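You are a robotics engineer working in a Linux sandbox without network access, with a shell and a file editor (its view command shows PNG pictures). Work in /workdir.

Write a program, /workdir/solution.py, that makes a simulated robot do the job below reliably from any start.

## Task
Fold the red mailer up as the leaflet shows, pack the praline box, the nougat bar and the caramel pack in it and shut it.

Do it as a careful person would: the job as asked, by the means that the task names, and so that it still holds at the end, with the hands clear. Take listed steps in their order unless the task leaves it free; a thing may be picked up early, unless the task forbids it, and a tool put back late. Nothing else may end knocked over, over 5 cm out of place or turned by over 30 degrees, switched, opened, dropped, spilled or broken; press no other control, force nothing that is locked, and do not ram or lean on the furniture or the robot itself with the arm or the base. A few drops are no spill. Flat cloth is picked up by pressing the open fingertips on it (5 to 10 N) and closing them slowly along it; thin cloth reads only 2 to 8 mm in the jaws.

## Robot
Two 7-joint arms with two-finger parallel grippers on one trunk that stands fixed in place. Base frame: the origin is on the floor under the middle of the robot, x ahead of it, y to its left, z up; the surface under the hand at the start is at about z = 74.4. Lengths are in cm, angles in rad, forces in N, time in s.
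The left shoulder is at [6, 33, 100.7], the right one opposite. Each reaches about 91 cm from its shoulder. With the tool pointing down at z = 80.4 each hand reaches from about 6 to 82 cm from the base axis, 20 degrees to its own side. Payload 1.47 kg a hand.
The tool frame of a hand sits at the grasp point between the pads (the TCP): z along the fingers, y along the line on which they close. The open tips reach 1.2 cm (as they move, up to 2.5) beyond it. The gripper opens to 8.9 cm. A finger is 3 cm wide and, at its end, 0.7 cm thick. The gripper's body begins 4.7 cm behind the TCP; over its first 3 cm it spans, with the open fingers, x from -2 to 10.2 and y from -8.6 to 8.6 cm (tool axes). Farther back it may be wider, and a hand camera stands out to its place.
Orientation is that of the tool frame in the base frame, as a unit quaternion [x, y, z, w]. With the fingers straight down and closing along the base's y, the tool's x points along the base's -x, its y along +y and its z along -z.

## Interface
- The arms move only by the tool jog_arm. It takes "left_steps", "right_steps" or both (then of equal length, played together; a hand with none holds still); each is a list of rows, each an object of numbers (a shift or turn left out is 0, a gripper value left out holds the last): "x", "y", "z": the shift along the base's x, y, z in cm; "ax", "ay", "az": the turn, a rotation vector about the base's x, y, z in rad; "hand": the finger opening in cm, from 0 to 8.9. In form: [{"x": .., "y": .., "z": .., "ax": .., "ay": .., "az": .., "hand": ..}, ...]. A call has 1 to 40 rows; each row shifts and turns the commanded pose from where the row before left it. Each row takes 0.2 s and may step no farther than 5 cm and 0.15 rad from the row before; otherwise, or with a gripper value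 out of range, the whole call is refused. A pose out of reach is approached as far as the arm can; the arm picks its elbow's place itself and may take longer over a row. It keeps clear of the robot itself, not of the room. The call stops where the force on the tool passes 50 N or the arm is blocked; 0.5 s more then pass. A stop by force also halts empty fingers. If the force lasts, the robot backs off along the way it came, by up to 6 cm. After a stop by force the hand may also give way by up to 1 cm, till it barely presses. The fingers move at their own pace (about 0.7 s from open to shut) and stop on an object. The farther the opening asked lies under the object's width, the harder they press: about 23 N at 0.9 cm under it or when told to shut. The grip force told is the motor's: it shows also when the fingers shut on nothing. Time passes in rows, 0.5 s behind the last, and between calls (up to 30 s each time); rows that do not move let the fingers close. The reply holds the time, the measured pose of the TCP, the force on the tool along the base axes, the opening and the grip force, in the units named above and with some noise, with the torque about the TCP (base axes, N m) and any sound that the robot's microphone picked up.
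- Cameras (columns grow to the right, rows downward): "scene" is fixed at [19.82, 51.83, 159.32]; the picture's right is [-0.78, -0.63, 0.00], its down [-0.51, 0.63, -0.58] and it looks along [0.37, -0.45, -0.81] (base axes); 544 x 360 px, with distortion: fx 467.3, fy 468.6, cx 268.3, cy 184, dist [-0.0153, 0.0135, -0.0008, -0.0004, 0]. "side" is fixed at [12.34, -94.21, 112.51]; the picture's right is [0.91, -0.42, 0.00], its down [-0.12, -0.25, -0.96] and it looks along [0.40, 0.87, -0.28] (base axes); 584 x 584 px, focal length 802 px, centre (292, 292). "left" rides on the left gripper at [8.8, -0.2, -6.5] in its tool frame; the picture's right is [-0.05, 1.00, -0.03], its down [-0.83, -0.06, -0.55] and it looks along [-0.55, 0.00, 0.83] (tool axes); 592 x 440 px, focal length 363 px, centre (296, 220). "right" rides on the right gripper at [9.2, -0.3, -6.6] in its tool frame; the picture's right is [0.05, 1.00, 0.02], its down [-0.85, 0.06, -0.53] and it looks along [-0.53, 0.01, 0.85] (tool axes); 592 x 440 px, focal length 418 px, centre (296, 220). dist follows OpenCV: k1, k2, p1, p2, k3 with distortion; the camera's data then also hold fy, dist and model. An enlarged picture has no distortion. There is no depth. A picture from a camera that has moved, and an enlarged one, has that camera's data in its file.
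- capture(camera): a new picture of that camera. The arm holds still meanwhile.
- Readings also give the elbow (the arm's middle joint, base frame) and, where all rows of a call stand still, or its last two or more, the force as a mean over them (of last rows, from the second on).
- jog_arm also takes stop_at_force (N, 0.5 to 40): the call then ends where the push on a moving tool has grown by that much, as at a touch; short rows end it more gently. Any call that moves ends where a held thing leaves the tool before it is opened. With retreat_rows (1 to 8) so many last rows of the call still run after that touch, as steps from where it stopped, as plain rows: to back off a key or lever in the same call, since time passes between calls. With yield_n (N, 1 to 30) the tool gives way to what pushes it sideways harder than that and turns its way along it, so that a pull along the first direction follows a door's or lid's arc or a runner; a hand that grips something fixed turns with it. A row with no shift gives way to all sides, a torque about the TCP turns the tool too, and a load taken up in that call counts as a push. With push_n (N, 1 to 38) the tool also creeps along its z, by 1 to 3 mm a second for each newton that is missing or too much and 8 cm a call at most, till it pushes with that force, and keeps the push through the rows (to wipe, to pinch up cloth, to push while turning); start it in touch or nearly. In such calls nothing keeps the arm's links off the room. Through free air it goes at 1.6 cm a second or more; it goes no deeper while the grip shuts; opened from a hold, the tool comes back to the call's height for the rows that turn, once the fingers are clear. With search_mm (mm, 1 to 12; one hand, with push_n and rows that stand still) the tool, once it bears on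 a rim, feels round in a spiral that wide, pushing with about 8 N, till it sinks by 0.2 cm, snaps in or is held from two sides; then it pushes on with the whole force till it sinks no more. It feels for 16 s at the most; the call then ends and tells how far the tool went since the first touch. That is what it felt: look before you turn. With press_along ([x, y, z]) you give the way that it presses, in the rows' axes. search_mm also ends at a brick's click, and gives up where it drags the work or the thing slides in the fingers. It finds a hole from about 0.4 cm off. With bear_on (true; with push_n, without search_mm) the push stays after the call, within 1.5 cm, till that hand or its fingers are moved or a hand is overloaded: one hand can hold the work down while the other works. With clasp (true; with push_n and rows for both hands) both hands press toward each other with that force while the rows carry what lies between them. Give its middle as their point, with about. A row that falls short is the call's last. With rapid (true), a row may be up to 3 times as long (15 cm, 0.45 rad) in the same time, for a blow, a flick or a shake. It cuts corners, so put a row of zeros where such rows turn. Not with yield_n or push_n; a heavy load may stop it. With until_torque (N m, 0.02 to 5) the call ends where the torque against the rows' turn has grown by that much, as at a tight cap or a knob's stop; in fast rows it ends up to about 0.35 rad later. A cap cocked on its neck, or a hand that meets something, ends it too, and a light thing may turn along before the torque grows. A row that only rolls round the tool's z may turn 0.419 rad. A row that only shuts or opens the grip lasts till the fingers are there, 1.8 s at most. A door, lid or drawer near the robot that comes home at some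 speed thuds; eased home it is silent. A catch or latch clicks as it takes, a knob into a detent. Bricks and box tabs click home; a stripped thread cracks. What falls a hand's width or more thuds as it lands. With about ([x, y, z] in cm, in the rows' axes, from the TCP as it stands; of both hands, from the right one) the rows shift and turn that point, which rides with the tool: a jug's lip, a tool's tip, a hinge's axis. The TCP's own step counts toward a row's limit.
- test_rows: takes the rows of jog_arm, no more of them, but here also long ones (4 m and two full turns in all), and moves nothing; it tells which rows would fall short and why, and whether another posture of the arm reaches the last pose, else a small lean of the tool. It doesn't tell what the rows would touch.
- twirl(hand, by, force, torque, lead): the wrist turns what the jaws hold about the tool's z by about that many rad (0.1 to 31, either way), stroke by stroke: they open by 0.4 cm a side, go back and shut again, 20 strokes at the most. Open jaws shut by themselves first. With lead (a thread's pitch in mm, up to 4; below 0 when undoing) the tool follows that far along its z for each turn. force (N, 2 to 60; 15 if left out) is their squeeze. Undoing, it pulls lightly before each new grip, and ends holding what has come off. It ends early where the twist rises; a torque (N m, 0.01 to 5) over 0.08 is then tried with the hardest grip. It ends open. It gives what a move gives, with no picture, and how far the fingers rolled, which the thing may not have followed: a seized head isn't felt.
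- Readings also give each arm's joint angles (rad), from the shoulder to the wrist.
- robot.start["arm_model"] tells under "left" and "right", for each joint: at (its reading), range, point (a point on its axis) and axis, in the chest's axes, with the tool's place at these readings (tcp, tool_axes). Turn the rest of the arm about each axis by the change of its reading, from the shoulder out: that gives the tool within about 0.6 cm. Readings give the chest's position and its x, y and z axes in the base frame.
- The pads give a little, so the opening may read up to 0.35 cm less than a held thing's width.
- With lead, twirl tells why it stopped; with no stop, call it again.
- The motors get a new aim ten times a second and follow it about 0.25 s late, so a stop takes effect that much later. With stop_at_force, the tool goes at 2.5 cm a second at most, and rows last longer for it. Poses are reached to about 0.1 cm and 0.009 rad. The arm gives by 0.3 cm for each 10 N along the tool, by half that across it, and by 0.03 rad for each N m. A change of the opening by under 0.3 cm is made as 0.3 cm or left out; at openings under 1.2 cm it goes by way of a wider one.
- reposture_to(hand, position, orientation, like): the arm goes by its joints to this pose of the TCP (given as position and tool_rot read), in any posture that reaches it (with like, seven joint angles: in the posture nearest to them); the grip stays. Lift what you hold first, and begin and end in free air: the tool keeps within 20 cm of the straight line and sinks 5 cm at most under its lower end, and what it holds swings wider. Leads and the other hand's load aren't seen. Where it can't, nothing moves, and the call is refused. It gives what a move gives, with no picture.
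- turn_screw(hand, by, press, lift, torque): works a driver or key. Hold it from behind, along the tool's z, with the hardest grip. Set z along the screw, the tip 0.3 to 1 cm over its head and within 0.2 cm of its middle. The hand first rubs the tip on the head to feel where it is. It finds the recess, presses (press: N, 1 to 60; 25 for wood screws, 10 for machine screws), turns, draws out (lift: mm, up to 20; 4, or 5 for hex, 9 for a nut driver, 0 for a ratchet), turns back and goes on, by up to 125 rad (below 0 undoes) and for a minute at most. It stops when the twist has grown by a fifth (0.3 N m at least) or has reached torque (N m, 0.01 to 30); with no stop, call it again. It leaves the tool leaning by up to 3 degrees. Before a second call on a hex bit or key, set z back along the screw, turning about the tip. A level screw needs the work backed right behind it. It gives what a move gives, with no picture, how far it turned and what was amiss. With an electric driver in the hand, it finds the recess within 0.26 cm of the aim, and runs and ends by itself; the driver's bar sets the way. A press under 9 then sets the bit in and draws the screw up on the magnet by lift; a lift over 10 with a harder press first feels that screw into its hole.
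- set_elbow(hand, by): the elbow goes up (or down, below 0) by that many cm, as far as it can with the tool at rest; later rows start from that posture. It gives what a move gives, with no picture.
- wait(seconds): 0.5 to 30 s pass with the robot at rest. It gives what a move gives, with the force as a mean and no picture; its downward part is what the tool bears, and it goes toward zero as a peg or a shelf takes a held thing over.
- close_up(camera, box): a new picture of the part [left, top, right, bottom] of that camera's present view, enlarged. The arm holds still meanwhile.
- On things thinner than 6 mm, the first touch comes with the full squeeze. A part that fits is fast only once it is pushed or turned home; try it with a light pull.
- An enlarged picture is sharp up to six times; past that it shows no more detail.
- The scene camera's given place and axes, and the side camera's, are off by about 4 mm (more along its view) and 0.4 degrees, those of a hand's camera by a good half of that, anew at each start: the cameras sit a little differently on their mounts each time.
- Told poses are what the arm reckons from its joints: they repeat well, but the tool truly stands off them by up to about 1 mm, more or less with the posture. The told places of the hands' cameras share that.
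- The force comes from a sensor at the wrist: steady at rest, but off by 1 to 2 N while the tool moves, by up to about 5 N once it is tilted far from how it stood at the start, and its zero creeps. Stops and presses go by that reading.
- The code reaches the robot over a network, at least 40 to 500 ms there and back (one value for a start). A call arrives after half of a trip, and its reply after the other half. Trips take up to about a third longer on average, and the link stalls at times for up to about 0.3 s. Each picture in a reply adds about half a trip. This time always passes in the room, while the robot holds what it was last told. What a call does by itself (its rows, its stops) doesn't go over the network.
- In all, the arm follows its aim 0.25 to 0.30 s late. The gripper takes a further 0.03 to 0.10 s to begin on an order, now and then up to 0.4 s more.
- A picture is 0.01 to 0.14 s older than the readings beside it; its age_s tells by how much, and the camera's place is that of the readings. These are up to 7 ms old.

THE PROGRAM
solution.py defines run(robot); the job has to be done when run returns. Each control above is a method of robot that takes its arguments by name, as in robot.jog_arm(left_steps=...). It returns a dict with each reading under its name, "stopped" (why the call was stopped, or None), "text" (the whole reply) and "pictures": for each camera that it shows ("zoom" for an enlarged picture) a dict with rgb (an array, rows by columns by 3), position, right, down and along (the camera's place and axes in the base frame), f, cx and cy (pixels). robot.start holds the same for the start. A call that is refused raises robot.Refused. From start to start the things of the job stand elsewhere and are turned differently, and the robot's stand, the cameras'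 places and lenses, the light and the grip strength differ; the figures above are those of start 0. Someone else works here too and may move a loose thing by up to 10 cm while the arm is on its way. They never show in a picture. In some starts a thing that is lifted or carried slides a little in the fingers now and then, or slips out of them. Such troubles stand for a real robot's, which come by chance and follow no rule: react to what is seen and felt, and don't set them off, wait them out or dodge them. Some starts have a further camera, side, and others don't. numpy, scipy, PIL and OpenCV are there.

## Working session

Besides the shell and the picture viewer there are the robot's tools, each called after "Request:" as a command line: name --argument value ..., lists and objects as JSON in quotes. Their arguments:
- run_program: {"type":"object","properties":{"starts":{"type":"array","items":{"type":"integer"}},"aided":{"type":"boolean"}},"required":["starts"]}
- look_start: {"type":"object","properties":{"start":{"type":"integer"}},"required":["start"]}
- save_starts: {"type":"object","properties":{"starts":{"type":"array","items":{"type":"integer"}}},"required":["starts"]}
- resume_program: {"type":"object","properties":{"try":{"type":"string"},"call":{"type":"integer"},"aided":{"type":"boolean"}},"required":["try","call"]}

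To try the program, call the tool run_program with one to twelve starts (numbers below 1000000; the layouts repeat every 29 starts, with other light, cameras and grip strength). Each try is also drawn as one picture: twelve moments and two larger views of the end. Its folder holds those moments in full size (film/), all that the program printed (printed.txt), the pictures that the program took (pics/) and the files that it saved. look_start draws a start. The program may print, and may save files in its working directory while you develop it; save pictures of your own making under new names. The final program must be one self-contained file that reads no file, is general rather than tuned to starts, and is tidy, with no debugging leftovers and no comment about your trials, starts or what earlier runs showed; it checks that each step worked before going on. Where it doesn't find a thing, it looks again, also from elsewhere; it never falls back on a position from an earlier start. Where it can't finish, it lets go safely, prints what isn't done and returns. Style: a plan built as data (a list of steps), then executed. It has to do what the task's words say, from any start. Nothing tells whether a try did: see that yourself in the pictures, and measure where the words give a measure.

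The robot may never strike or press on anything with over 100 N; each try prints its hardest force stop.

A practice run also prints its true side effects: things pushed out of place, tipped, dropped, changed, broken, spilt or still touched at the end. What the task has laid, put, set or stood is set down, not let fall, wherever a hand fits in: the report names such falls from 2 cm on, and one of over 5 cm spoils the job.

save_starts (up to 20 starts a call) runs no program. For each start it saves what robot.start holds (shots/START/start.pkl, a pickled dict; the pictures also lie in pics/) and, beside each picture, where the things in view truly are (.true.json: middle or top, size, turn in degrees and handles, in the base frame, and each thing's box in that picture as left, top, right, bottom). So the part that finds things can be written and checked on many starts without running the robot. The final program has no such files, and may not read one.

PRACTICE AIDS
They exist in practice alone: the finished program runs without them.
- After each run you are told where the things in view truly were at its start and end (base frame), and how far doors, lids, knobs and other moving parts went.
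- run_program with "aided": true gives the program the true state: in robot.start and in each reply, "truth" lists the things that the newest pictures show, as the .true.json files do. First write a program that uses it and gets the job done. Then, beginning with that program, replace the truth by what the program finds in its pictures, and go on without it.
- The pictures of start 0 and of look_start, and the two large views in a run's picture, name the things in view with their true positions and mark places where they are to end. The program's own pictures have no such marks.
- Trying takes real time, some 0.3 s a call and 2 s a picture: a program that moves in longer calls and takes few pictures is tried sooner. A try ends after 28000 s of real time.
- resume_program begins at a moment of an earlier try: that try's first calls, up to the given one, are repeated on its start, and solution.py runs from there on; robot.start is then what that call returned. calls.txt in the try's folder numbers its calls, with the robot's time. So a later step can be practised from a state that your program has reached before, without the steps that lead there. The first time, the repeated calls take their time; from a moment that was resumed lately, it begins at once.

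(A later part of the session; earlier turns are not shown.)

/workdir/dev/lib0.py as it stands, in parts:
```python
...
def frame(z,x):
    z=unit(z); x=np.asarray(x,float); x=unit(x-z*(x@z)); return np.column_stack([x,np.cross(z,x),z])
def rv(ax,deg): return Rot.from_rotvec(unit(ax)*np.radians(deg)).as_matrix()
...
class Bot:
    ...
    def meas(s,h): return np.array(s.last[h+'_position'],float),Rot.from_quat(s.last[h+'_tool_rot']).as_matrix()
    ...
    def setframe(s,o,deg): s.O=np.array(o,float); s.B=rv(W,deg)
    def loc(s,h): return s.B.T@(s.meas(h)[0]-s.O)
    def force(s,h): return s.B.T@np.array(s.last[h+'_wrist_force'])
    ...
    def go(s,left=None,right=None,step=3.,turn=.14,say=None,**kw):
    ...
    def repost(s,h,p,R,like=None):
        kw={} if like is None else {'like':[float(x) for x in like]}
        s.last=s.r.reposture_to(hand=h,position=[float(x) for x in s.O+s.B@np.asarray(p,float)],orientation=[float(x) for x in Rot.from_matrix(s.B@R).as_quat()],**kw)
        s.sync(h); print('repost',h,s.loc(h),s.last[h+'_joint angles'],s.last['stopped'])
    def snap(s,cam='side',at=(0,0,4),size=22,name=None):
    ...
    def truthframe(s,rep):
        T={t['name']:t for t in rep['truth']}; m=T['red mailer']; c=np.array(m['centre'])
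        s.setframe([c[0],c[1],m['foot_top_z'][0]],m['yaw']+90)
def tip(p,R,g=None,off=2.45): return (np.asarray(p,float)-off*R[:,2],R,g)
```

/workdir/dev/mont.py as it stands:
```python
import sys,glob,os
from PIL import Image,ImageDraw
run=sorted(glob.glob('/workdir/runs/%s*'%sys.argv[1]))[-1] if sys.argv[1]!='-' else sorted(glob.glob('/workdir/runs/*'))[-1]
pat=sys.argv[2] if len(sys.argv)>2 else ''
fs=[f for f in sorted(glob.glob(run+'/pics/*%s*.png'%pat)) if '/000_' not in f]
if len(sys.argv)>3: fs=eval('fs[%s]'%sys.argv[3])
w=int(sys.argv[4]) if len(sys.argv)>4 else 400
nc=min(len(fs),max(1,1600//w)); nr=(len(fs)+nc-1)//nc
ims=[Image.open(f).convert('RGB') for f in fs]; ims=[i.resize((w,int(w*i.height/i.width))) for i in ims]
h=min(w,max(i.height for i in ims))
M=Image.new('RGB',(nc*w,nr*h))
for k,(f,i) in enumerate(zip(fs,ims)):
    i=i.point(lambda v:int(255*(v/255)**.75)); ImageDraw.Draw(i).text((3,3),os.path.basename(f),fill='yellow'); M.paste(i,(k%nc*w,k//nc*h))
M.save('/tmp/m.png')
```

View /tmp/m.png

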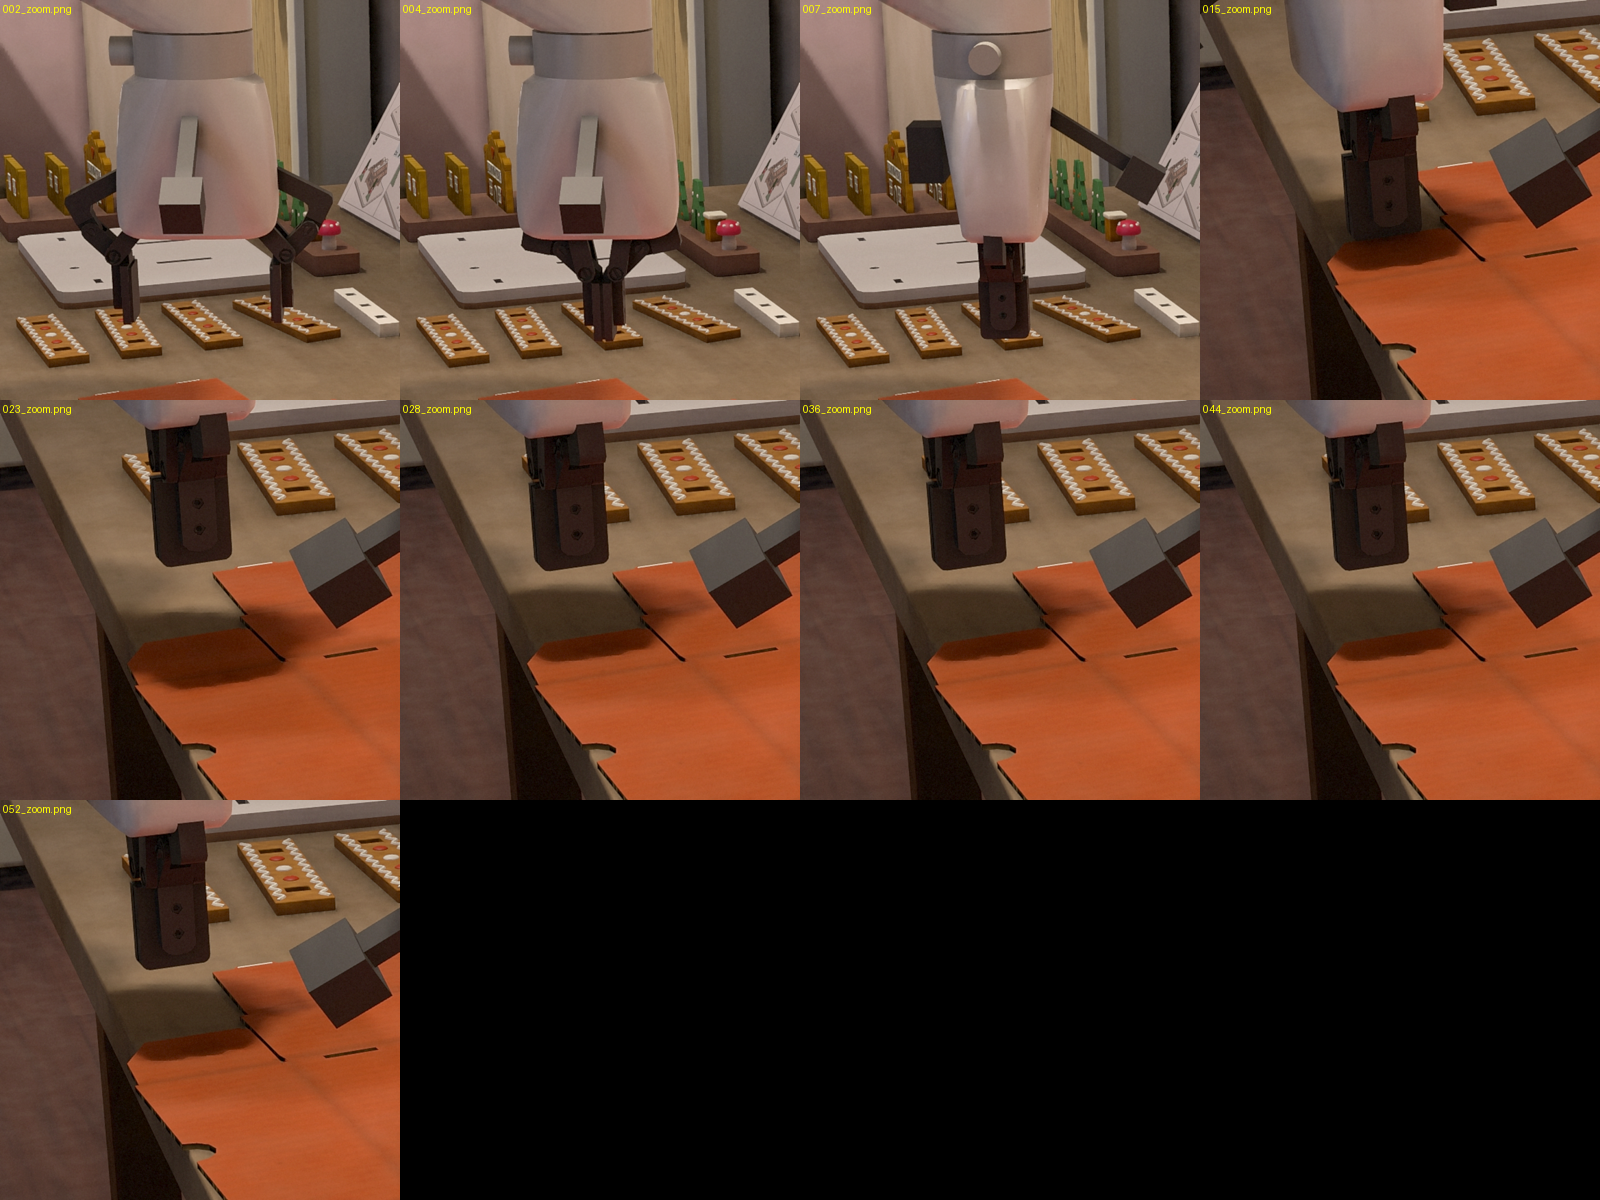

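```bash
cd /workdir; cat >> dev/lib0.py <<'E'
def reach(g): return np.sqrt(5.5**2-(g/2-.9)**2)-3.0
def pad(p,R,g,side): 
    """TCP waypoint that puts the tip edge of the pad on the +y (side=1) or -y finger at p"""
    return (np.asarray(p,float)-reach(g)*R[:,2]-side*g/2*R[:,1],R,g)
def padpos(b,h,side):
    R=b.B.T@b.meas(h)[1]; g=b.last[h+'_width']
    return b.loc(h)+reach(g)*R[:,2]+side*g/2*R[:,1]
def ang(b,*names):
    T={''.join(w[0] for w in t['name'].split()[2:]).upper():t['now'] for t in b.last['truth'] if 'now' in t and 'mailer' in t['name']}
    return ' '.join('%s=%s'%(n,T.get(n)) for n in names)
E
cat > dev/e2.py <<'E'
def run(robot):
    b=Bot(robot); b.cams=robot.start['pictures']; b.truthframe(robot.start)
    D=frame(-W,-U)
    b.go(left=[((0,0,36),rv(W,69)@D,3)])
    b.snap('side',(0,0,37),5)
    Rr=rv(U,25)@D; Rl=rv(U,-10)@D; g=6
    b.go(left=[pad((-9,16,2),Rl,g,1)],right=[tip((0,-5,12),Rr,0),tip((0,-5,1.5),Rr,0)])
    b.go(right=[tip((0,-5,0),Rr,0)],step=.15,stop_at_force=4)
    b.go(right=[(b.loc('right')-W*.4,None)],say='hold')
    b.go(left=[pad((-9,16,-.3),Rl,g,1)],step=.1,stop_at_force=2)
    z=padpos(b,'left',1)[2]; print('z',z)
    b.go(left=[pad((-9,13.5,z+.03),Rl,g,1)],step=.1,stop_at_force=3,say='edge')
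    b.snap('side',(-9,12,3),6)
    v0=padpos(b,'left',1)[1]; print(padpos(b,'left',1))
    L=5.45
    def arc(a): 
        a=np.radians(a); return pad((-9,v0-L+(L-.2)*np.cos(a),z+(L-.2)*np.sin(a)),Rl,g,1)
    for a in (0,5,15,30,45,60):
        b.go(left=[arc(a)],step=.5); print(a,padpos(b,'left',1),b.force('left'),ang(b,'LFE','FW'))
    b.snap('side',(-9,12,3),6)
    for v in (11.5,9.2,7.5,6):
        b.go(left=[pad((-9,v,3.),Rl,g,1)],step=.5); print(v,b.force('left'),ang(b,'LFE','FW'))
        b.go(left=[pad((-9,14.6,3.),Rl,g,1)],step=1); print(b.force('left'),ang(b,'LFE'))
        b.last=robot.wait(seconds=5);print(ang(b,'LFE'))
    b.last=robot.wait(seconds=30); print(ang(b,'LFE'))
    b.snap('side',(-9,12,3),6)
E
cat dev/lib0.py dev/e2.py > solution.py
cat > dev/p <<'E'
#!/bin/bash
# head of what the last run printed (the tool shows the tail)
f=$(ls -d /workdir/runs/* | tail -1)/printed.txt; n=$(stat -c %s $f); if [ $n -gt 2900 ]; then head -c $((n-2800)) $f | cut -c1-220; fi; echo
E
chmod +x dev/p
```

```text
(no output)
```

Request:
run_program --starts '[0]' --aided true

```text
start 0: the program ran to its end; ended at 105 s after 29 calls; force stops 0; side effects: sweets box is still touched; picture: runs/005_start0/film.png
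truly, at the start (base frame, cm): red mailer middle [42.8, 3.3, 74.5], turned -87.0 degrees; praline box middle [51.5, -40.5, 75.2], turned -27.0 degrees; red mailer inside top [43.2, 3.3, 74.7], turned -87.0 degrees; nougat bar middle [48.7, -27.8, 75.1], turned -26.0 degrees; caramel pack middle [35.9, -27.1, 75.2], turned 119.0 degrees; red mailer front wall middle [33.5, 2.8, 74.5], turned to 0.0 degrees (shut 90.0, open 0.0); red mailer left front ear middle [32.9, 14.4, 74.5], turned to -0.0 degrees (shut 90.0, open 0.0); red mailer left outer wall middle [42.1, 16.1, 74.5], turned to -0.0 degrees (shut 90.0, open 0.0); red mailer back wall middle [52.1, 3.8, 74.5], turned to -0.0 degrees (shut 90.0, open 0.0); red mailer right front ear middle [34.2, -8.8, 74.5], turned to -0.0 degrees (shut 90.0, open 0.0); red mailer right outer wall middle [43.5, -9.5, 74.5], turned to -0.0 degrees (shut 90.0, open 0.0); red mailer left wall top middle [41.9, 19.9, 74.5], turned to 0.0 degrees (shut 90.0, open 0.0); red mailer left back ear middle [51.4, 15.4, 74.5], turned to 0.0 degrees (shut 90.0, open 0.0); red mailer right wall top middle [43.7, -13.3, 74.5], turned to 0.0 degrees (shut 90.0, open 0.0); red mailer right back ear middle [52.6, -7.8, 74.5], turned to 0.0 degrees (shut 90.0, open 0.0); red mailer left inner wall middle [41.7, 23.6, 74.5], turned to 0.0 degrees (shut 90.0, open 0.0)
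truly, at the end (base frame, cm): red mailer middle [42.9, 3.0, 74.5], turned -86.0 degrees; praline box middle [51.5, -40.5, 75.2], turned -27.0 degrees; red mailer inside top [43.3, 3.0, 74.7], turned -86.0 degrees; nougat bar middle [48.7, -27.8, 75.1], turned -26.0 degrees; caramel pack middle [35.9, -27.1, 75.2], turned 119.0 degrees; red mailer left front ear middle [32.9, 14.0, 74.6], turned to 1.1 degrees (shut 90.0, open 0.0); red mailer right outer wall middle [43.7, -9.8, 74.5], turned to -0.0 degrees (shut 90.0, open 0.0); red mailer left outer wall middle [42.0, 15.8, 74.5], turned to -0.0 degrees (shut 90.0, open 0.0); red mailer right wall top middle [43.9, -13.5, 74.5], turned to 0.0 degrees (shut 90.0, open 0.0); red mailer right back ear middle [52.8, -8.0, 74.5], turned to 0.0 degrees (shut 90.0, open 0.0); red mailer left wall top middle [41.8, 19.6, 74.5], turned to -0.0 degrees (shut 90.0, open 0.0); red mailer right front ear middle [34.4, -9.2, 74.5], turned to 0.0 degrees (shut 90.0, open 0.0); red mailer back wall middle [52.2, 3.6, 74.5], turned to -0.0 degrees (shut 90.0, open 0.0); red mailer front wall middle [33.6, 2.4, 74.5], turned to -0.0 degrees (shut 90.0, open 0.0); red mailer left inner wall middle [41.6, 23.3, 74.5], turned to 0.0 degrees (shut 90.0, open 0.0); red mailer right inner wall middle [44.2, -17.3, 74.5], turned to 0.0 degrees (shut 90.0, open 0.0)
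truly, parts that move: red mailer front wall turns from 90 (shut) to 0 (open) degrees: 0 at the start, 0 to 0 on the way, -0 at the end; red mailer left front ear turns from 90 (shut) to 0 (open) degrees: -0 at the start, -0 to 1.1 on the way, 1.1 at the end; red mailer left outer wall turns from 90 (shut) to 0 (open) degrees: -0 at the start, -0 to -0 on the way, -0 at the end; red mailer back wall turns from 90 (shut) to 0 (open) degrees: -0 at the start, -0 to -0 on the way, -0 at the end; red mailer right front ear turns from 90 (shut) to 0 (open) degrees: -0 at the start, -0 to -0 on the way, 0 at the end; red mailer right outer wall turns from 90 (shut) to 0 (open) degrees: -0 at the start, -0 to -0 on the way, -0 at the end; red mailer left wall top turns from 90 (shut) to 0 (open) degrees: 0 at the start, 0 to 0 on the way, -0 at the end; red mailer left back ear turns from 90 (shut) to 0 (open) degrees: 0 at the start, 0 to 0 on the way, 0 at the end
  # None [42.8, 3.3, 74.5] -87.0 0 BW=-0 FW=0 LBE=0 LFE=-0 LOW=-0 LWT=0 RBE=0 RFE=-0 RIW=0 ROW=-0 RWT=0
None right at [ 0.1  -6.05  2.59] err [ 0.1  -0.02  0.37] 0.4 F [-0.5  -0.07  1.5 ] w 0.0 stopped in row 10 (right hand): the force on the tool changed by as much as was asked; the
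hold right at [ 0.1  -6.09  2.53] err [-0.   -0.04  0.34] 0.3 F [-1.19  0.16  7.8 ] w 0.0 
None left at [-9.   13.43  2.66] err [0.   0.02 0.39] 0.4 F [-0.5   0.03  0.9 ] w 6.0 stopped in row 21 (left hand): the force on the tool changed by as much as was asked; the 
z 0.09336713310712652
edge left at [-8.92 11.69  2.69] err [ 0.08  0.79 -0.01] 0.3 F [-0.39  0.12  0.6 ] w 6.0 stopped in row 20 (left hand): the force on the tool changed by as much as was asked; the 
  # None [42.8, 3.1, 74.5] -87.0 0 BW=-0 FW=0 LFE=-0 LIW=-0 LOW=0 LWT=-0 RBE=0 RFE=0 RIW=-0 ROW=0 RWT=0
[-8.94 14.29  0.12]
0 [-8.99 14.15  0.11] [-0.5   1.83  1.6 ] LFE=0.0 FW=0.0
5 [-8.99 14.07  0.48] [-0.09  0.11  0.3 ] LFE=1.1 FW=0.0
15 [-8.99 13.91  1.41] [-0.59  0.13 -0.1 ] LFE=1.1 FW=0.0
30 [-8.97 13.41  2.7 ] [-0.28  0.32  0.1 ] LFE=1.1 FW=0.0
45 [-8.96 12.59  3.84] [-0.39  0.12 -0.2 ] LFE=1.1 FW=0.0
60 [-9.05 11.52  4.63] [-0.79  0.24  0.  ] LFE=1.1 FW=0.0
  # None [42.9, 3.0, 74.5] -86.0 0 BW=-0 FW=0 LFE=1 LIW=-0 LOW=0 LWT=-0 RBE=0 RFE=0 RIW=-0 ROW=-0 RWT=0
11.5 [-0.49  0.13 -0.1 ] LFE=1.1 FW=0.0
[-0.39  0.12  0.2 ] LFE=1.1
LFE=1.1
9.2 [-0.49  0.23  0.3 ] LFE=1.1 FW=0.0
[-0.49  0.23 -0.2 ] LFE=1.1
LFE=1.1
7.5 [-0.1   0.01  0.5 ] LFE=1.1 FW=0.0
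[-0.41 -0.18  0.3 ] LFE=1.1
LFE=1.1
6 [-0.11 -0.09  0.1 ] LFE=1.1 FW=0.0
[-0.11 -0.19  0.3 ] LFE=1.1
LFE=1.1
LFE=1.1
  # None [42.9, 3.0, 74.5] -86.0 0 BW=-0 FW=-0 LFE=1 LIW=0 LOW=-0 LWT=-0 RBE=0 RFE=0 RIW=0 ROW=-0 RWT=0
```

```bash
cd /workdir; dev/p; python3 dev/mont.py - zoom
```

```text
(no output)
```

View /tmp/m.png

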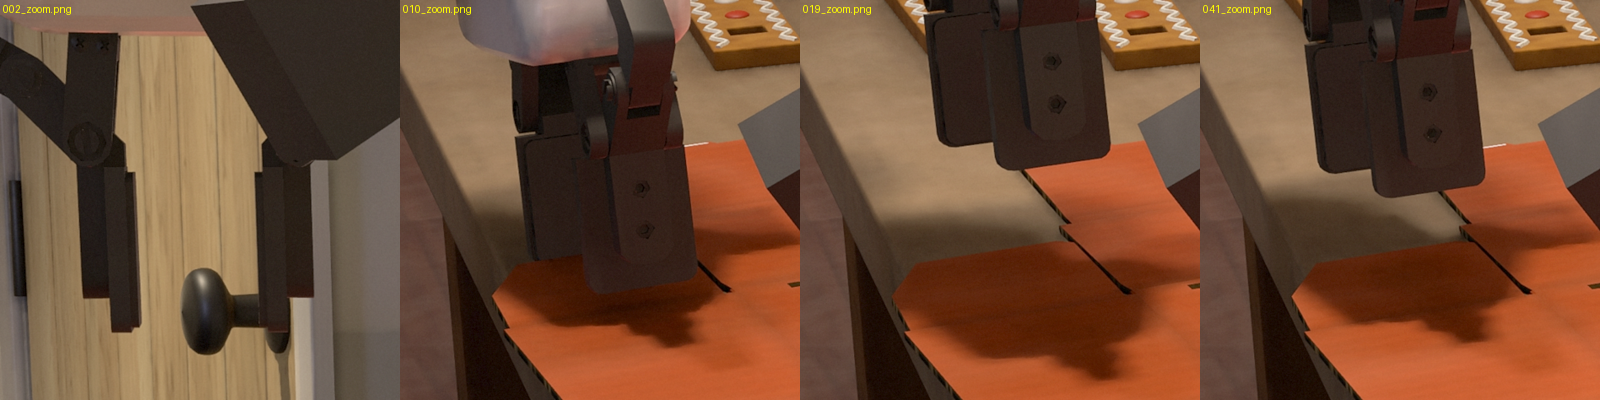

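```bash
cd /workdir; cat > dev/e2.py <<'E'
def run(robot):
    b=Bot(robot); b.cams=robot.start['pictures']; b.truthframe(robot.start)
    D=frame(-W,-U)
    Rr=rv(U,20)@frame(-W,-V); Rl=rv(U,-3.5)@D; g=8.5
    b.repost('right',(-5,-15,15),Rr)
    b.go(left=[pad((-9,15.5,2),Rl,g,1)],right=[tip((-5,-7,10),Rr,8,reach(8)),tip((-5,-7,1.5),Rr,8,reach(8))])
    b.go(right=[tip((-5,-7,0),Rr,8,reach(8))],step=.15,stop_at_force=4)
    b.go(right=[(b.loc('right')-W*.5,None)],say='hold')
    b.go(left=[pad((-9,15.5,-.3),Rl,g,1)],step=.1,stop_at_force=2)
    z=padpos(b,'left',1)[2]; print('z',z)
    b.go(left=[pad((-9,13.5,z),Rl,g,1)],step=.1,stop_at_force=3,say='edge')
    v0=padpos(b,'left',1)[1]; print(padpos(b,'left',1))
    L=5.45
    def arc(a): 
        a=np.radians(a); return pad((-9,v0-L+(L-.25)*np.cos(a),z+(L-.25)*np.sin(a)),Rl,g,1)
    for a in (0,5,15,30,45,60):
        b.go(left=[arc(a)],step=.5); print(a,padpos(b,'left',1),b.force('left'),ang(b,'LFE','FW'))
    b.snap('side',(-9,12,3),6)
    for v in (11.5,9.2,7.5,6):
        b.go(left=[pad((-9,v,3.),Rl,g,1)],step=.5); print(v,b.force('left'),ang(b,'LFE','FW'))
        b.go(left=[pad((-9,14.6,3.),Rl,g,1)],step=1); print(b.force('left'),ang(b,'LFE'))
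        b.last=robot.wait(seconds=5);print(ang(b,'LFE'))
    b.last=robot.wait(seconds=30); print(ang(b,'LFE'))
    b.snap('side',(-9,12,3),6)
E
cat dev/lib0.py dev/e2.py > solution.py
```

```text
(no output)
```

Request:
run_program --starts '[0]' --aided true

```text
start 0: the program ran to its end; ended at 101 s after 27 calls; force stops 0; side effects: sweets box is still touched; sweets box front is still touched; picture: runs/006_start0/film.png
truly, at the start (base frame, cm): red mailer middle [42.8, 3.3, 74.5], turned -87.0 degrees; praline box middle [51.5, -40.5, 75.2], turned -27.0 degrees; red mailer inside top [43.2, 3.3, 74.7], turned -87.0 degrees; nougat bar middle [48.7, -27.8, 75.1], turned -26.0 degrees; caramel pack middle [35.9, -27.1, 75.2], turned 119.0 degrees; red mailer front wall middle [33.5, 2.8, 74.5], turned to 0.0 degrees (shut 90.0, open 0.0); red mailer left front ear middle [32.9, 14.4, 74.5], turned to -0.0 degrees (shut 90.0, open 0.0); red mailer left outer wall middle [42.1, 16.1, 74.5], turned to -0.0 degrees (shut 90.0, open 0.0); red mailer back wall middle [52.1, 3.8, 74.5], turned to -0.0 degrees (shut 90.0, open 0.0); red mailer right front ear middle [34.2, -8.8, 74.5], turned to -0.0 degrees (shut 90.0, open 0.0); red mailer right outer wall middle [43.5, -9.5, 74.5], turned to -0.0 degrees (shut 90.0, open 0.0); red mailer left wall top middle [41.9, 19.9, 74.5], turned to 0.0 degrees (shut 90.0, open 0.0); red mailer left back ear middle [51.4, 15.4, 74.5], turned to 0.0 degrees (shut 90.0, open 0.0); red mailer right wall top middle [43.7, -13.3, 74.5], turned to 0.0 degrees (shut 90.0, open 0.0); red mailer right back ear middle [52.6, -7.8, 74.5], turned to 0.0 degrees (shut 90.0, open 0.0); red mailer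 left inner wall middle [41.7, 23.6, 74.5], turned to 0.0 degrees (shut 90.0, open 0.0)
truly, at the end (base frame, cm): red mailer middle [42.9, 3.0, 74.5], turned -87.0 degrees; praline box middle [51.5, -40.5, 75.2], turned -27.0 degrees; red mailer inside top [43.3, 3.1, 74.7], turned -87.0 degrees; nougat bar middle [48.7, -27.8, 75.1], turned -26.0 degrees; caramel pack middle [35.9, -27.1, 75.2], turned 119.0 degrees; red mailer left front ear middle [33.0, 14.1, 74.6], turned to 1.3 degrees (shut 90.0, open 0.0); red mailer right front ear middle [34.4, -9.1, 74.5], turned to 0.0 degrees (shut 90.0, open 0.0); red mailer right outer wall middle [43.6, -9.7, 74.5], turned to -0.0 degrees (shut 90.0, open 0.0); red mailer front wall middle [33.6, 2.5, 74.5], turned to -0.0 degrees (shut 90.0, open 0.0); red mailer left outer wall middle [42.1, 15.8, 74.5], turned to -0.0 degrees (shut 90.0, open 0.0); red mailer right wall top middle [43.8, -13.5, 74.5], turned to 0.0 degrees (shut 90.0, open 0.0); red mailer left wall top middle [41.9, 19.6, 74.5], turned to -0.0 degrees (shut 90.0, open 0.0); red mailer left inner wall middle [41.6, 23.3, 74.5], turned to 0.0 degrees (shut 90.0, open 0.0); red mailer right inner wall middle [44.1, -17.2, 74.5], turned to 0.0 degrees (shut 90.0, open 0.0); red mailer right back ear middle [52.7, -8.0, 74.5], turned to 0.0 degrees (shut 90.0, open 0.0); red mailer back wall middle [52.2, 3.6, 74.5], turned to -0.0 degrees (shut 90.0, open 0.0)
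truly, parts that move: red mailer front wall turns from 90 (shut) to 0 (open) degrees: 0 at the start, 0 to 0 on the way, -0 at the end; red mailer left front ear turns from 90 (shut) to 0 (open) degrees: -0 at the start, -0 to 1.3 on the way, 1.3 at the end; red mailer left outer wall turns from 90 (shut) to 0 (open) degrees: -0 at the start, -0 to -0 on the way, -0 at the end; red mailer back wall turns from 90 (shut) to 0 (open) degrees: -0 at the start, -0 to -0 on the way, -0 at the end; red mailer right front ear turns from 90 (shut) to 0 (open) degrees: -0 at the start, -0 to -0 on the way, 0 at the end; red mailer right outer wall turns from 90 (shut) to 0 (open) degrees: -0 at the start, -0 to -0 on the way, -0 at the end; red mailer left wall top turns from 90 (shut) to 0 (open) degrees: 0 at the start, 0 to 0 on the way, -0 at the end; red mailer left back ear turns from 90 (shut) to 0 (open) degrees: 0 at the start, 0 to 0 on the way, 0 at the end
repost right [ -5.02 -15.    14.96] [-0.051, -0.272, 0.482, 2.559, 0.644, 0.805, 1.494] None
None right at [-4.94 -7.54  2.25] err [ 0.06 -0.01  0.8 ] 0.1 F [-0.23 -0.49  1.3 ] w 8.0 stopped in row 8 (right hand): the force on the tool changed by as much as was asked; the 
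hold right at [-4.91 -7.54  2.17] err [ 0.03 -0.    0.42] 0.1 F [-2.18 -1.49  9.9 ] w 8.16 
None left at [-8.96 11.35  1.64] err [0.04 0.01 0.32] 0.2 F [-0.11 -0.09  0.4 ] w 8.48 stopped in row 22 (left hand): the force on the tool changed by as much as was asked; the 
z 0.018074353875214888
edge left at [-9.08 10.14  1.64] err [-0.08  0.8   0.  ] 0.2 F [-0.38  0.42  0.8 ] w 8.53 stopped in row 15 (left hand): the force on the tool changed by as much as was asked; the 
[-9.08 14.32  0.04]
0 [-8.97 14.19  0.07] [-0.44  1.12  0.7 ] LFE=-0.0 FW=-0.0
5 [-8.94 14.13  0.43] [-0.4  -0.08 -0.1 ] LFE=1.3 FW=0.0
15 [-8.97 13.96  1.38] [-0.3   0.02 -0.3 ] LFE=1.3 FW=0.0
30 [-8.98 13.39  2.57] [ 0.11  0.19 -0.2 ] LFE=1.3 FW=0.0
45 [-8.92 12.59  3.73] [-0.1   0.01 -0.4 ] LFE=1.3 FW=0.0
60 [-9.   11.47  4.58] [-0.09  0.11 -0.3 ] LFE=1.3 FW=0.0
  # None [42.9, 3.0, 74.5] -87.0 0 BW=-0 FW=0 LFE=1 LIW=-0 LOW=0 LWT=-0 RBE=0 RFE=0 RIW=-0 ROW=0 RWT=-0
11.5 [ 0.21  0.19 -0.4 ] LFE=1.3 FW=0.0
[-0.67  0.54 -0.4 ] LFE=1.3
LFE=1.3
9.2 [-0.19  0.11  0.  ] LFE=1.3 FW=-0.0
[-0.01 -0.1  -0.2 ] LFE=1.3
LFE=1.3
7.5 [ 0.1  -0.01 -0.2 ] LFE=1.3 FW=-0.0
[ 0.08 -0.3   0.  ] LFE=1.3
LFE=1.3
6 [-0.01 -0.1  -0.2 ] LFE=1.3 FW=-0.0
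[ 0.19 -0.21 -0.2 ] LFE=1.3
LFE=1.3
LFE=1.3
  # None [42.9, 3.0, 74.5] -87.0 0 BW=-0 FW=-0 LFE=1 LIW=0 LOW=-0 LWT=-0 RBE=0 RFE=0 RIW=0 ROW=-0 RWT=0
```

```bash
cd /workdir; cat > dev/e2.py <<'E'
def run(robot):
    b=Bot(robot); b.cams=robot.start['pictures']; b.truthframe(robot.start)
    D=frame(-W,-U)
    def st(a): print(a,padpos(b,'left',1),b.force('left'),b.loc('right'),b.force('right'),b.last['truth'][0]['centre'],b.last['left_width'],ang(b,'LFE','FW'))
    Rr=rv(U,3)@frame(-W,-V); Rl=rv(U,-3.5)@D; g=8.5
    b.repost('right',(-5,-15,15),Rr)
    b.go(left=[pad((-9,15.5,2),Rl,g,1)],right=[tip((0,-7,10),Rr,8,reach(8)),tip((0,-7,1.5),Rr,8,reach(8))])
    b.go(right=[tip((0,-7,0),Rr,8,reach(8))],step=.15,stop_at_force=4)
    b.go(right=[(b.loc('right')-W*.9,None)],say='hold')
    b.go(left=[pad((-9,15.5,-.3),Rl,g,1)],step=.1,stop_at_force=2)
    z=padpos(b,'left',1)[2]; print('z',z)
    for v in (14.6,14.4,14.3,14.2,14.2,14.2,14.0,13.8):
        b.go(left=[pad((-9,v,z),Rl,g,1)]); st(v)
    v0=13.8
    for a in (.1,.2,.3,.5,1,2,3):
        b.go(left=[pad((-9,v0-a*.7,z+a),Rl,g,1)],step=.5); st(a)
    b.snap('side',(-9,12,3),6)
    for v in (8.5,7,5.5):
        b.go(left=[pad((-9,v,3.),Rl,g,1)],step=.5); st(v)
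        b.go(left=[pad((-9,14.6,3.),Rl,g,1)],step=1); print(b.force('left'),ang(b,'LFE'))
        b.last=robot.wait(seconds=5);print(ang(b,'LFE'))
E
cat dev/lib0.py dev/e2.py > solution.py
```

```text
(no output)
```

Request:
run_program --starts '[0]' --aided true

```text
start 0: the program ran to its end; ended at 66 s after 30 calls; force stops 0; side effects: sweets box is still touched; picture: runs/007_start0/film.png
truly, at the start (base frame, cm): red mailer middle [42.8, 3.3, 74.5], turned -87.0 degrees; praline box middle [51.5, -40.5, 75.2], turned -27.0 degrees; red mailer inside top [43.2, 3.3, 74.7], turned -87.0 degrees; nougat bar middle [48.7, -27.8, 75.1], turned -26.0 degrees; caramel pack middle [35.9, -27.1, 75.2], turned 119.0 degrees; red mailer front wall middle [33.5, 2.8, 74.5], turned to 0.0 degrees (shut 90.0, open 0.0); red mailer left front ear middle [32.9, 14.4, 74.5], turned to -0.0 degrees (shut 90.0, open 0.0); red mailer left outer wall middle [42.1, 16.1, 74.5], turned to -0.0 degrees (shut 90.0, open 0.0); red mailer back wall middle [52.1, 3.8, 74.5], turned to -0.0 degrees (shut 90.0, open 0.0); red mailer right front ear middle [34.2, -8.8, 74.5], turned to -0.0 degrees (shut 90.0, open 0.0); red mailer right outer wall middle [43.5, -9.5, 74.5], turned to -0.0 degrees (shut 90.0, open 0.0); red mailer left wall top middle [41.9, 19.9, 74.5], turned to 0.0 degrees (shut 90.0, open 0.0); red mailer left back ear middle [51.4, 15.4, 74.5], turned to 0.0 degrees (shut 90.0, open 0.0); red mailer right wall top middle [43.7, -13.3, 74.5], turned to 0.0 degrees (shut 90.0, open 0.0); red mailer right back ear middle [52.6, -7.8, 74.5], turned to 0.0 degrees (shut 90.0, open 0.0); red mailer left inner wall middle [41.7, 23.6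, 74.5], turned to 0.0 degrees (shut 90.0, open 0.0)
truly, at the end (base frame, cm): red mailer middle [43.0, 2.6, 74.5], turned -86.0 degrees; praline box middle [51.5, -40.5, 75.2], turned -27.0 degrees; red mailer inside top [43.4, 2.7, 74.7], turned -86.0 degrees; nougat bar middle [48.7, -27.8, 75.1], turned -26.0 degrees; caramel pack middle [35.9, -27.1, 75.2], turned 119.0 degrees; red mailer left front ear middle [32.9, 13.5, 74.5], turned to 0.3 degrees (shut 90.0, open 0.0); red mailer right outer wall middle [43.9, -10.1, 74.5], turned to 0.0 degrees (shut 90.0, open 0.0); red mailer left outer wall middle [42.0, 15.4, 74.5], turned to -0.0 degrees (shut 90.0, open 0.0); red mailer right wall top middle [44.2, -13.9, 74.5], turned to -0.0 degrees (shut 90.0, open 0.0); red mailer right front ear middle [34.7, -9.7, 74.5], turned to 0.0 degrees (shut 90.0, open 0.0); red mailer right back ear middle [53.0, -8.3, 74.5], turned to 0.0 degrees (shut 90.0, open 0.0); red mailer left wall top middle [41.8, 19.2, 74.5], turned to -0.0 degrees (shut 90.0, open 0.0); red mailer front wall middle [33.7, 1.9, 74.5], turned to 0.0 degrees (shut 90.0, open 0.0); red mailer back wall middle [52.3, 3.3, 74.5], turned to -0.0 degrees (shut 90.0, open 0.0); red mailer left inner wall middle [41.5, 22.9, 74.5], turned to 0.0 degrees (shut 90.0, open 0.0); red mailer right inner wall middle [44.5, -17.6, 74.5], turned to 0.0 degrees (shut 90.0, open 0.0)
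truly, parts that move: red mailer front wall turns from 90 (shut) to 0 (open) degrees: 0 at the start, 0 to 0 on the way, 0 at the end; red mailer left front ear turns from 90 (shut) to 0 (open) degrees: -0 at the start, -0 to 4.4 on the way, 0.3 at the end; red mailer left outer wall turns from 90 (shut) to 0 (open) degrees: -0 at the start, -0 to -0 on the way, -0 at the end; red mailer back wall turns from 90 (shut) to 0 (open) degrees: -0 at the start, -0 to -0 on the way, -0 at the end; red mailer right front ear turns from 90 (shut) to 0 (open) degrees: -0 at the start, -0 to -0 on the way, 0 at the end; red mailer right outer wall turns from 90 (shut) to 0 (open) degrees: -0 at the start, -0 to -0 on the way, 0 at the end; red mailer left wall top turns from 90 (shut) to 0 (open) degrees: 0 at the start, 0 to 0 on the way, -0 at the end; red mailer left back ear turns from 90 (shut) to 0 (open) degrees: 0 at the start, 0 to 0 on the way, 0 at the end
 hand): the force on the tool changed by as much as was asked; the 
z 0.04848658271328843
14.6 [-9.06 14.62  0.04] [-0.27  0.52  0.4 ] [ 0.13 -7.1   1.89] [-0.24 -0.79  4.6 ] [42.8, 3.3, 74.5] 8.53 LFE=0.0 FW=0.0
14.4 [-9.08 14.46  0.02] [-0.92  1.55  0.2 ] [ 0.13 -7.1   1.89] [-0.36 -1.08  4.6 ] [42.8, 3.3, 74.5] 8.53 LFE=0.0 FW=0.0
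14.3 [-9.06 14.46  0.03] [-1.27  2.47  0.1 ] [ 0.14 -7.11  1.89] [-0.36 -1.08  4.5 ] [42.8, 3.3, 74.5] 8.56 LFE=0.0 FW=0.0
14.2 [-9.04 14.35  0.04] [-1.33  3.37  0.6 ] [ 0.16 -7.14  1.89] [ 0.22 -1.51  4.3 ] [42.8, 3.2, 74.5] 8.56 LFE=-0.0 FW=0.0
14.2 [-9.04 14.34  0.04] [-1.03  3.36  0.5 ] [ 0.16 -7.14  1.89] [ 0.31 -1.72  4.4 ] [42.8, 3.2, 74.5] 8.56 LFE=-0.0 FW=0.0
14.2 [-9.04 14.34  0.04] [-1.33  3.27  0.6 ] [ 0.16 -7.14  1.89] [ 0.12 -1.51  4.3 ] [42.8, 3.2, 74.5] 8.56 LFE=-0.0 FW=0.0
14.0 [-9.07 14.15  0.03] [-0.97  4.46  0.5 ] [ 0.17 -7.21  1.89] [-0.04 -2.6   4.7 ] [42.9, 3.1, 74.5] 8.6 LFE=0.0 FW=0.0
13.8 [-9.05 14.06  0.02] [-1.27  4.37  1.1 ] [ 0.18 -7.21  1.89] [ 0.28 -2.32  4.6 ] [42.9, 3.0, 74.5] 8.6 LFE=-0.0 FW=0.0
0.1 [-9.02 13.92  0.09] [-0.8   3.75 -0.6 ] [ 0.18 -7.21  1.88] [ 0.27 -2.52  4.4 ] [42.9, 2.9, 74.5] 8.56 LFE=0.5 FW=0.0
0.2 [-9.05 13.8   0.25] [-1.13  3.36  0.  ] [ 0.18 -7.21  1.89] [ 0.59 -2.13  4.3 ] [43.0, 2.8, 74.5] 8.56 LFE=2.0 FW=0.0
0.3 [-9.04 13.72  0.32] [-0.61  3.74 -0.2 ] [ 0.18 -7.21  1.88] [ 0.1  -2.01  4.2 ] [43.0, 2.8, 74.5] 8.56 LFE=2.8 FW=0.0
0.5 [-9.04 13.62  0.5 ] [-1.21  3.67 -0.3 ] [ 0.18 -7.21  1.88] [ 0.37 -2.42  4.2 ] [43.0, 2.7, 74.5] 8.56 LFE=4.4 FW=0.0
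1 [-8.99 13.03  1.05] [-0.09  0.2  -0.4 ] [ 0.17 -7.19  1.88] [ 0.42 -1.52  4.2 ] [43.0, 2.6, 74.5] 8.48 LFE=0.3 FW=0.0
2 [-9.01 12.41  2.05] [-0.01 -0.1  -0.3 ] [ 0.17 -7.19  1.88] [ 0.32 -1.62  4.2 ] [43.0, 2.6, 74.5] 8.48 LFE=0.3 FW=0.0
3 [-9.1  11.73  3.03] [-0.5  -0.07  0.  ] [ 0.17 -7.18  1.88] [ 0.42 -1.62  4.1 ] [43.0, 2.6, 74.5] 8.48 LFE=0.3 FW=0.0
  # None [43.0, 2.6, 74.5] -86.0 0 BW=-0 FW=0 LFE=0 LIW=-0 LOW=0 LWT=-0 RBE=0 RFE=0 RIW=-0 ROW=0 RWT=-0
8.5 [-9.04  8.49  2.96] [-0.01 -0.1   0.3 ] [ 0.17 -7.18  1.88] [ 0.72 -1.64  4.1 ] [43.0, 2.6, 74.5] 8.48 LFE=0.3 FW=0.0
[ 0.09 -0.11 -0.2 ] LFE=0.3
LFE=0.3
7 [-9.19  7.04  2.92] [-0.4   0.02  0.  ] [ 0.18 -7.17  1.88] [ 0.43 -1.42  4.3 ] [43.0, 2.6, 74.5] 8.48 LFE=0.3 FW=0.0
[-0.01 -0.1   0.  ] LFE=0.3
LFE=0.3
5.5 [-9.07  5.53  2.95] [-0.02 -0.3   0.3 ] [ 0.17 -7.16  1.88] [-0.18 -1.49  4.6 ] [43.0, 2.6, 74.5] 8.48 LFE=0.3 FW=0.0
[-0.11 -0.19 -0.2 ] LFE=0.3
LFE=0.3
```

```bash
cd /workdir; dev/p; cat > dev/e2.py <<'E'
def run(robot):
    b=Bot(robot); b.cams=robot.start['pictures']; b.truthframe(robot.start)
    D=frame(-W,-U)
    def st(a): print(a,padpos(b,'left',1),b.force('left'),b.force('right'),b.last['truth'][0]['centre'][:2],ang(b,'LFE','FW'))
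    Rr=rv(U,3)@frame(-W,-V); Rl=rv(U,-3.5)@D; g=8.5
    b.repost('right',(-5,-15,15),Rr)
    b.go(left=[pad((-9,15.5,2),Rl,g,1)],right=[tip((0,-7,10),Rr,8,reach(8)),tip((0,-7,1.5),Rr,8,reach(8))])
    b.go(right=[tip((0,-7,0),Rr,8,reach(8))],step=.15,stop_at_force=4)
    b.go(right=[(None,None)]*3,push_n=20,bear_on=True,say='hold')
    b.go(left=[pad((-9,15.5,-.3),Rl,g,1)],step=.1,stop_at_force=2)
    z=padpos(b,'left',1)[2]-.03; print('z',z)
    L=5.45;v0=14.45
    def arc(a): 
        a=np.radians(a); return pad((-9,v0-L+(L-.45)*np.cos(a),z+(L-.45)*np.sin(a)),Rl,g,1)
    for a in (0,3,6,10,15,30,45,60):
        b.go(left=[arc(a)],step=.3); st(a)
    b.snap('side',(-9,12,3),6)
    for v in (8.5,7,5.5):
        b.go(left=[pad((-9,v,3.),Rl,g,1)],step=.5); st(v)
        b.go(left=[pad((-9,14.6,3.),Rl,g,1)],step=1); print(ang(b,'LFE'))
        b.last=robot.wait(seconds=5);print(ang(b,'LFE'))
E
cat dev/lib0.py dev/e2.py > solution.py
```

```text
repost right [ -5.03 -14.94  14.94] [-0.417, -0.314, 0.946, 2.457, 0.393, 0.892, 1.77] None
None right at [ 0.07 -7.12  1.94] err [ 0.07 -0.04  0.4 ] 0.2 F [0.  0.  1
```

Request:
run_program --starts '[0]' --aided true

```text
start 0: the program ran to its end; ended at 62 s after 23 calls; force stops 0; side effects: sweets box is still touched; picture: runs/008_start0/film.png
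truly, at the start (base frame, cm): red mailer middle [42.8, 3.3, 74.5], turned -87.0 degrees; praline box middle [51.5, -40.5, 75.2], turned -27.0 degrees; red mailer inside top [43.2, 3.3, 74.7], turned -87.0 degrees; nougat bar middle [48.7, -27.8, 75.1], turned -26.0 degrees; caramel pack middle [35.9, -27.1, 75.2], turned 119.0 degrees; red mailer front wall middle [33.5, 2.8, 74.5], turned to 0.0 degrees (shut 90.0, open 0.0); red mailer left front ear middle [32.9, 14.4, 74.5], turned to -0.0 degrees (shut 90.0, open 0.0); red mailer left outer wall middle [42.1, 16.1, 74.5], turned to -0.0 degrees (shut 90.0, open 0.0); red mailer back wall middle [52.1, 3.8, 74.5], turned to -0.0 degrees (shut 90.0, open 0.0); red mailer right front ear middle [34.2, -8.8, 74.5], turned to -0.0 degrees (shut 90.0, open 0.0); red mailer right outer wall middle [43.5, -9.5, 74.5], turned to -0.0 degrees (shut 90.0, open 0.0); red mailer left wall top middle [41.9, 19.9, 74.5], turned to 0.0 degrees (shut 90.0, open 0.0); red mailer left back ear middle [51.4, 15.4, 74.5], turned to 0.0 degrees (shut 90.0, open 0.0); red mailer right wall top middle [43.7, -13.3, 74.5], turned to 0.0 degrees (shut 90.0, open 0.0); red mailer right back ear middle [52.6, -7.8, 74.5], turned to 0.0 degrees (shut 90.0, open 0.0); red mailer left inner wall middle [41.7, 23.6, 74.5], turned to 0.0 degrees (shut 90.0, open 0.0)
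truly, at the end (base frame, cm): red mailer middle [42.8, 3.3, 74.5], turned -87.0 degrees; praline box middle [51.5, -40.5, 75.2], turned -27.0 degrees; red mailer inside top [43.2, 3.4, 74.7], turned -87.0 degrees; nougat bar middle [48.7, -27.8, 75.1], turned -26.0 degrees; caramel pack middle [35.9, -27.1, 75.2], turned 119.0 degrees; red mailer left front ear middle [33.0, 12.6, 77.0], turned to 72.4 degrees (shut 90.0, open 0.0); red mailer right outer wall middle [43.5, -9.4, 74.5], turned to 0.0 degrees (shut 90.0, open 0.0); red mailer right wall top middle [43.7, -13.2, 74.5], turned to -0.0 degrees (shut 90.0, open 0.0); red mailer right back ear middle [52.7, -7.7, 74.5], turned to 0.0 degrees (shut 90.0, open 0.0); red mailer left outer wall middle [42.1, 16.1, 74.5], turned to -0.0 degrees (shut 90.0, open 0.0); red mailer right front ear middle [34.3, -8.8, 74.5], turned to 0.0 degrees (shut 90.0, open 0.0); red mailer front wall middle [33.5, 2.8, 74.5], turned to 0.0 degrees (shut 90.0, open 0.0); red mailer back wall middle [52.2, 3.9, 74.5], turned to -0.0 degrees (shut 90.0, open 0.0); red mailer left wall top middle [41.9, 19.9, 74.5], turned to -0.0 degrees (shut 90.0, open 0.0); red mailer right inner wall middle [44.0, -16.9, 74.5], turned to -0.0 degrees (shut 90.0, open 0.0); red mailer left inner wall middle [41.7, 23.6, 74.5], turned to 0.0 degrees (shut 90.0, open 0.0)
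truly, parts that move: red mailer front wall turns from 90 (shut) to 0 (open) degrees: 0 at the start, 0 to 0.2 on the way, 0 at the end; red mailer left front ear turns from 90 (shut) to 0 (open) degrees: -0 at the start, -0 to 141.8 on the way, 72.4 at the end; red mailer left outer wall turns from 90 (shut) to 0 (open) degrees: -0 at the start, -0 to -0 on the way, -0 at the end; red mailer back wall turns from 90 (shut) to 0 (open) degrees: -0 at the start, -0 to -0 on the way, -0 at the end; red mailer right front ear turns from 90 (shut) to 0 (open) degrees: -0 at the start, -0 to -0 on the way, 0 at the end; red mailer right outer wall turns from 90 (shut) to 0 (open) degrees: -0 at the start, -0 to -0 on the way, 0 at the end; red mailer left wall top turns from 90 (shut) to 0 (open) degrees: 0 at the start, 0 to 0 on the way, -0 at the end; red mailer left back ear turns from 90 (shut) to 0 (open) degrees: 0 at the start, 0 to 0 on the way, 0 at the end
repost right [ -5.03 -14.94  14.94] [-0.417, -0.314, 0.946, 2.457, 0.393, 0.892, 1.77] None
None right at [ 0.07 -7.12  1.94] err [ 0.07 -0.04  0.4 ] 0.2 F [0.  0.  1.4] w 8.0 stopped in row 10 (right hand): the force on the tool changed by as much as was asked; the
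hold right at [ 0.15 -7.1   1.7 ] err [ 0.08  0.03 -0.24] 0.5 F [-3.62 -6.02 18.  ] w 8.44 
None left at [-8.97 11.47  1.65] err [0.03 0.12 0.33] 0.2 F [0.11 0.09 0.  ] w 8.48 stopped in row 22 (left hand): the force on the tool changed by as much as was asked; the 
z -0.0015134172867075912
0 [-9.09 14.4   0.02] [-0.13  7.12  2.  ] [-3.18 -5.24 18.6 ] [42.8, 3.3] LFE=-0.0 FW=0.0
3 [-9.12 14.42  0.17] [-0.81  7.55  0.1 ] [-3.29 -5.54 18.6 ] [42.7, 3.3] LFE=1.3 FW=0.2
6 [-9.12 14.37  0.45] [-1.11  7.57  0.1 ] [-3.18 -5.34 18.7 ] [42.7, 3.3] LFE=4.1 FW=0.2
10 [-9.16 14.29  0.84] [-0.45  6.73  0.3 ] [-3.09 -5.45 18.3 ] [42.7, 3.3] LFE=8.3 FW=0.1
15 [-9.16 14.22  1.2 ] [-1.14  6.97  0.4 ] [-3.09 -5.45 18.5 ] [42.7, 3.3] LFE=12.3 FW=0.1
30 [-9.15 13.72  2.57] [-1.09  7.77  2.5 ] [-3.19 -5.54 18.4 ] [42.7, 3.3] LFE=27.5 FW=0.0
45 [-9.14 12.93  3.7 ] [-2.32  7.33  4.4 ] [-2.89 -5.46 18.6 ] [42.7, 3.3] LFE=41.7 FW=0.0
60 [-9.11 11.8   4.67] [-3.56  6.6   7.7 ] [-3.09 -5.55 18.4 ] [42.7, 3.3] LFE=57.4 FW=0.0
  # None [42.7, 3.3, 74.5] -87.0 0 BW=-0 FW=0 LFE=57 LIW=0 LOW=0 LWT=-0 RBE=0 RFE=0 RIW=-0 ROW=0 RWT=-0
8.5 [-8.99  8.47  3.02] [0.5  1.98 0.9 ] [-3.39 -5.53 19.4 ] [42.7, 3.3] LFE=101.1 FW=0.0
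LFE=50.3
LFE=50.3
7 [-9.1   6.96  3.01] [0.35 0.88 0.2 ] [-3.26 -4.94 19.5 ] [42.8, 3.3] LFE=126.2 FW=0.0
LFE=63.4
LFE=63.4
5.5 [-9.03  5.51  2.98] [0.04 0.8  0.3 ] [-3.34 -4.53 19.2 ] [42.8, 3.3] LFE=141.8 FW=0.0
LFE=72.4
LFE=72.4
```

```bash
cd /workdir; cat > dev/e2.py <<'E'
def run(robot):
    b=Bot(robot); b.cams=pickle.load(open('/workdir/shots/0/start.pkl','rb'))['pictures']; b.setframe((42.8,3.3,74.4),3)
    D=frame(-W,-U)
    def st(a): print(a,padpos(b,'left',1),b.force('left'),ang(b,'LFE'))
    Rl=rv(U,-3.5)@D; g=8.5
    def back(): b.go(left=[pad((-9,7,3.),Rl,g,1),pad((-9,13,3.),Rl,g,1)],step=1.5); print('   rest',ang(b,'LFE'))
    for hold in (0,0,30):
        b.go(left=[pad((-9,5.5,3.),Rl,g,1)],step=1); st(hold)
        if hold: b.last=robot.wait(seconds=hold); st('held')
        back()
    for z in (2,1.3,.8,.6):
        b.go(left=[pad((-9,5.5,3.),Rl,g,1),pad((-9,4.5,z),Rl,g,1)],step=1); b.last=robot.wait(seconds=1); st(z)
        back()
E
cat dev/lib0.py dev/e2.py > solution.py; tail -3 runs/008_start0/calls.txt
```

```text
21 53.3 s jog_arm
22 56.0 s jog_arm
23 61.9 s wait
```

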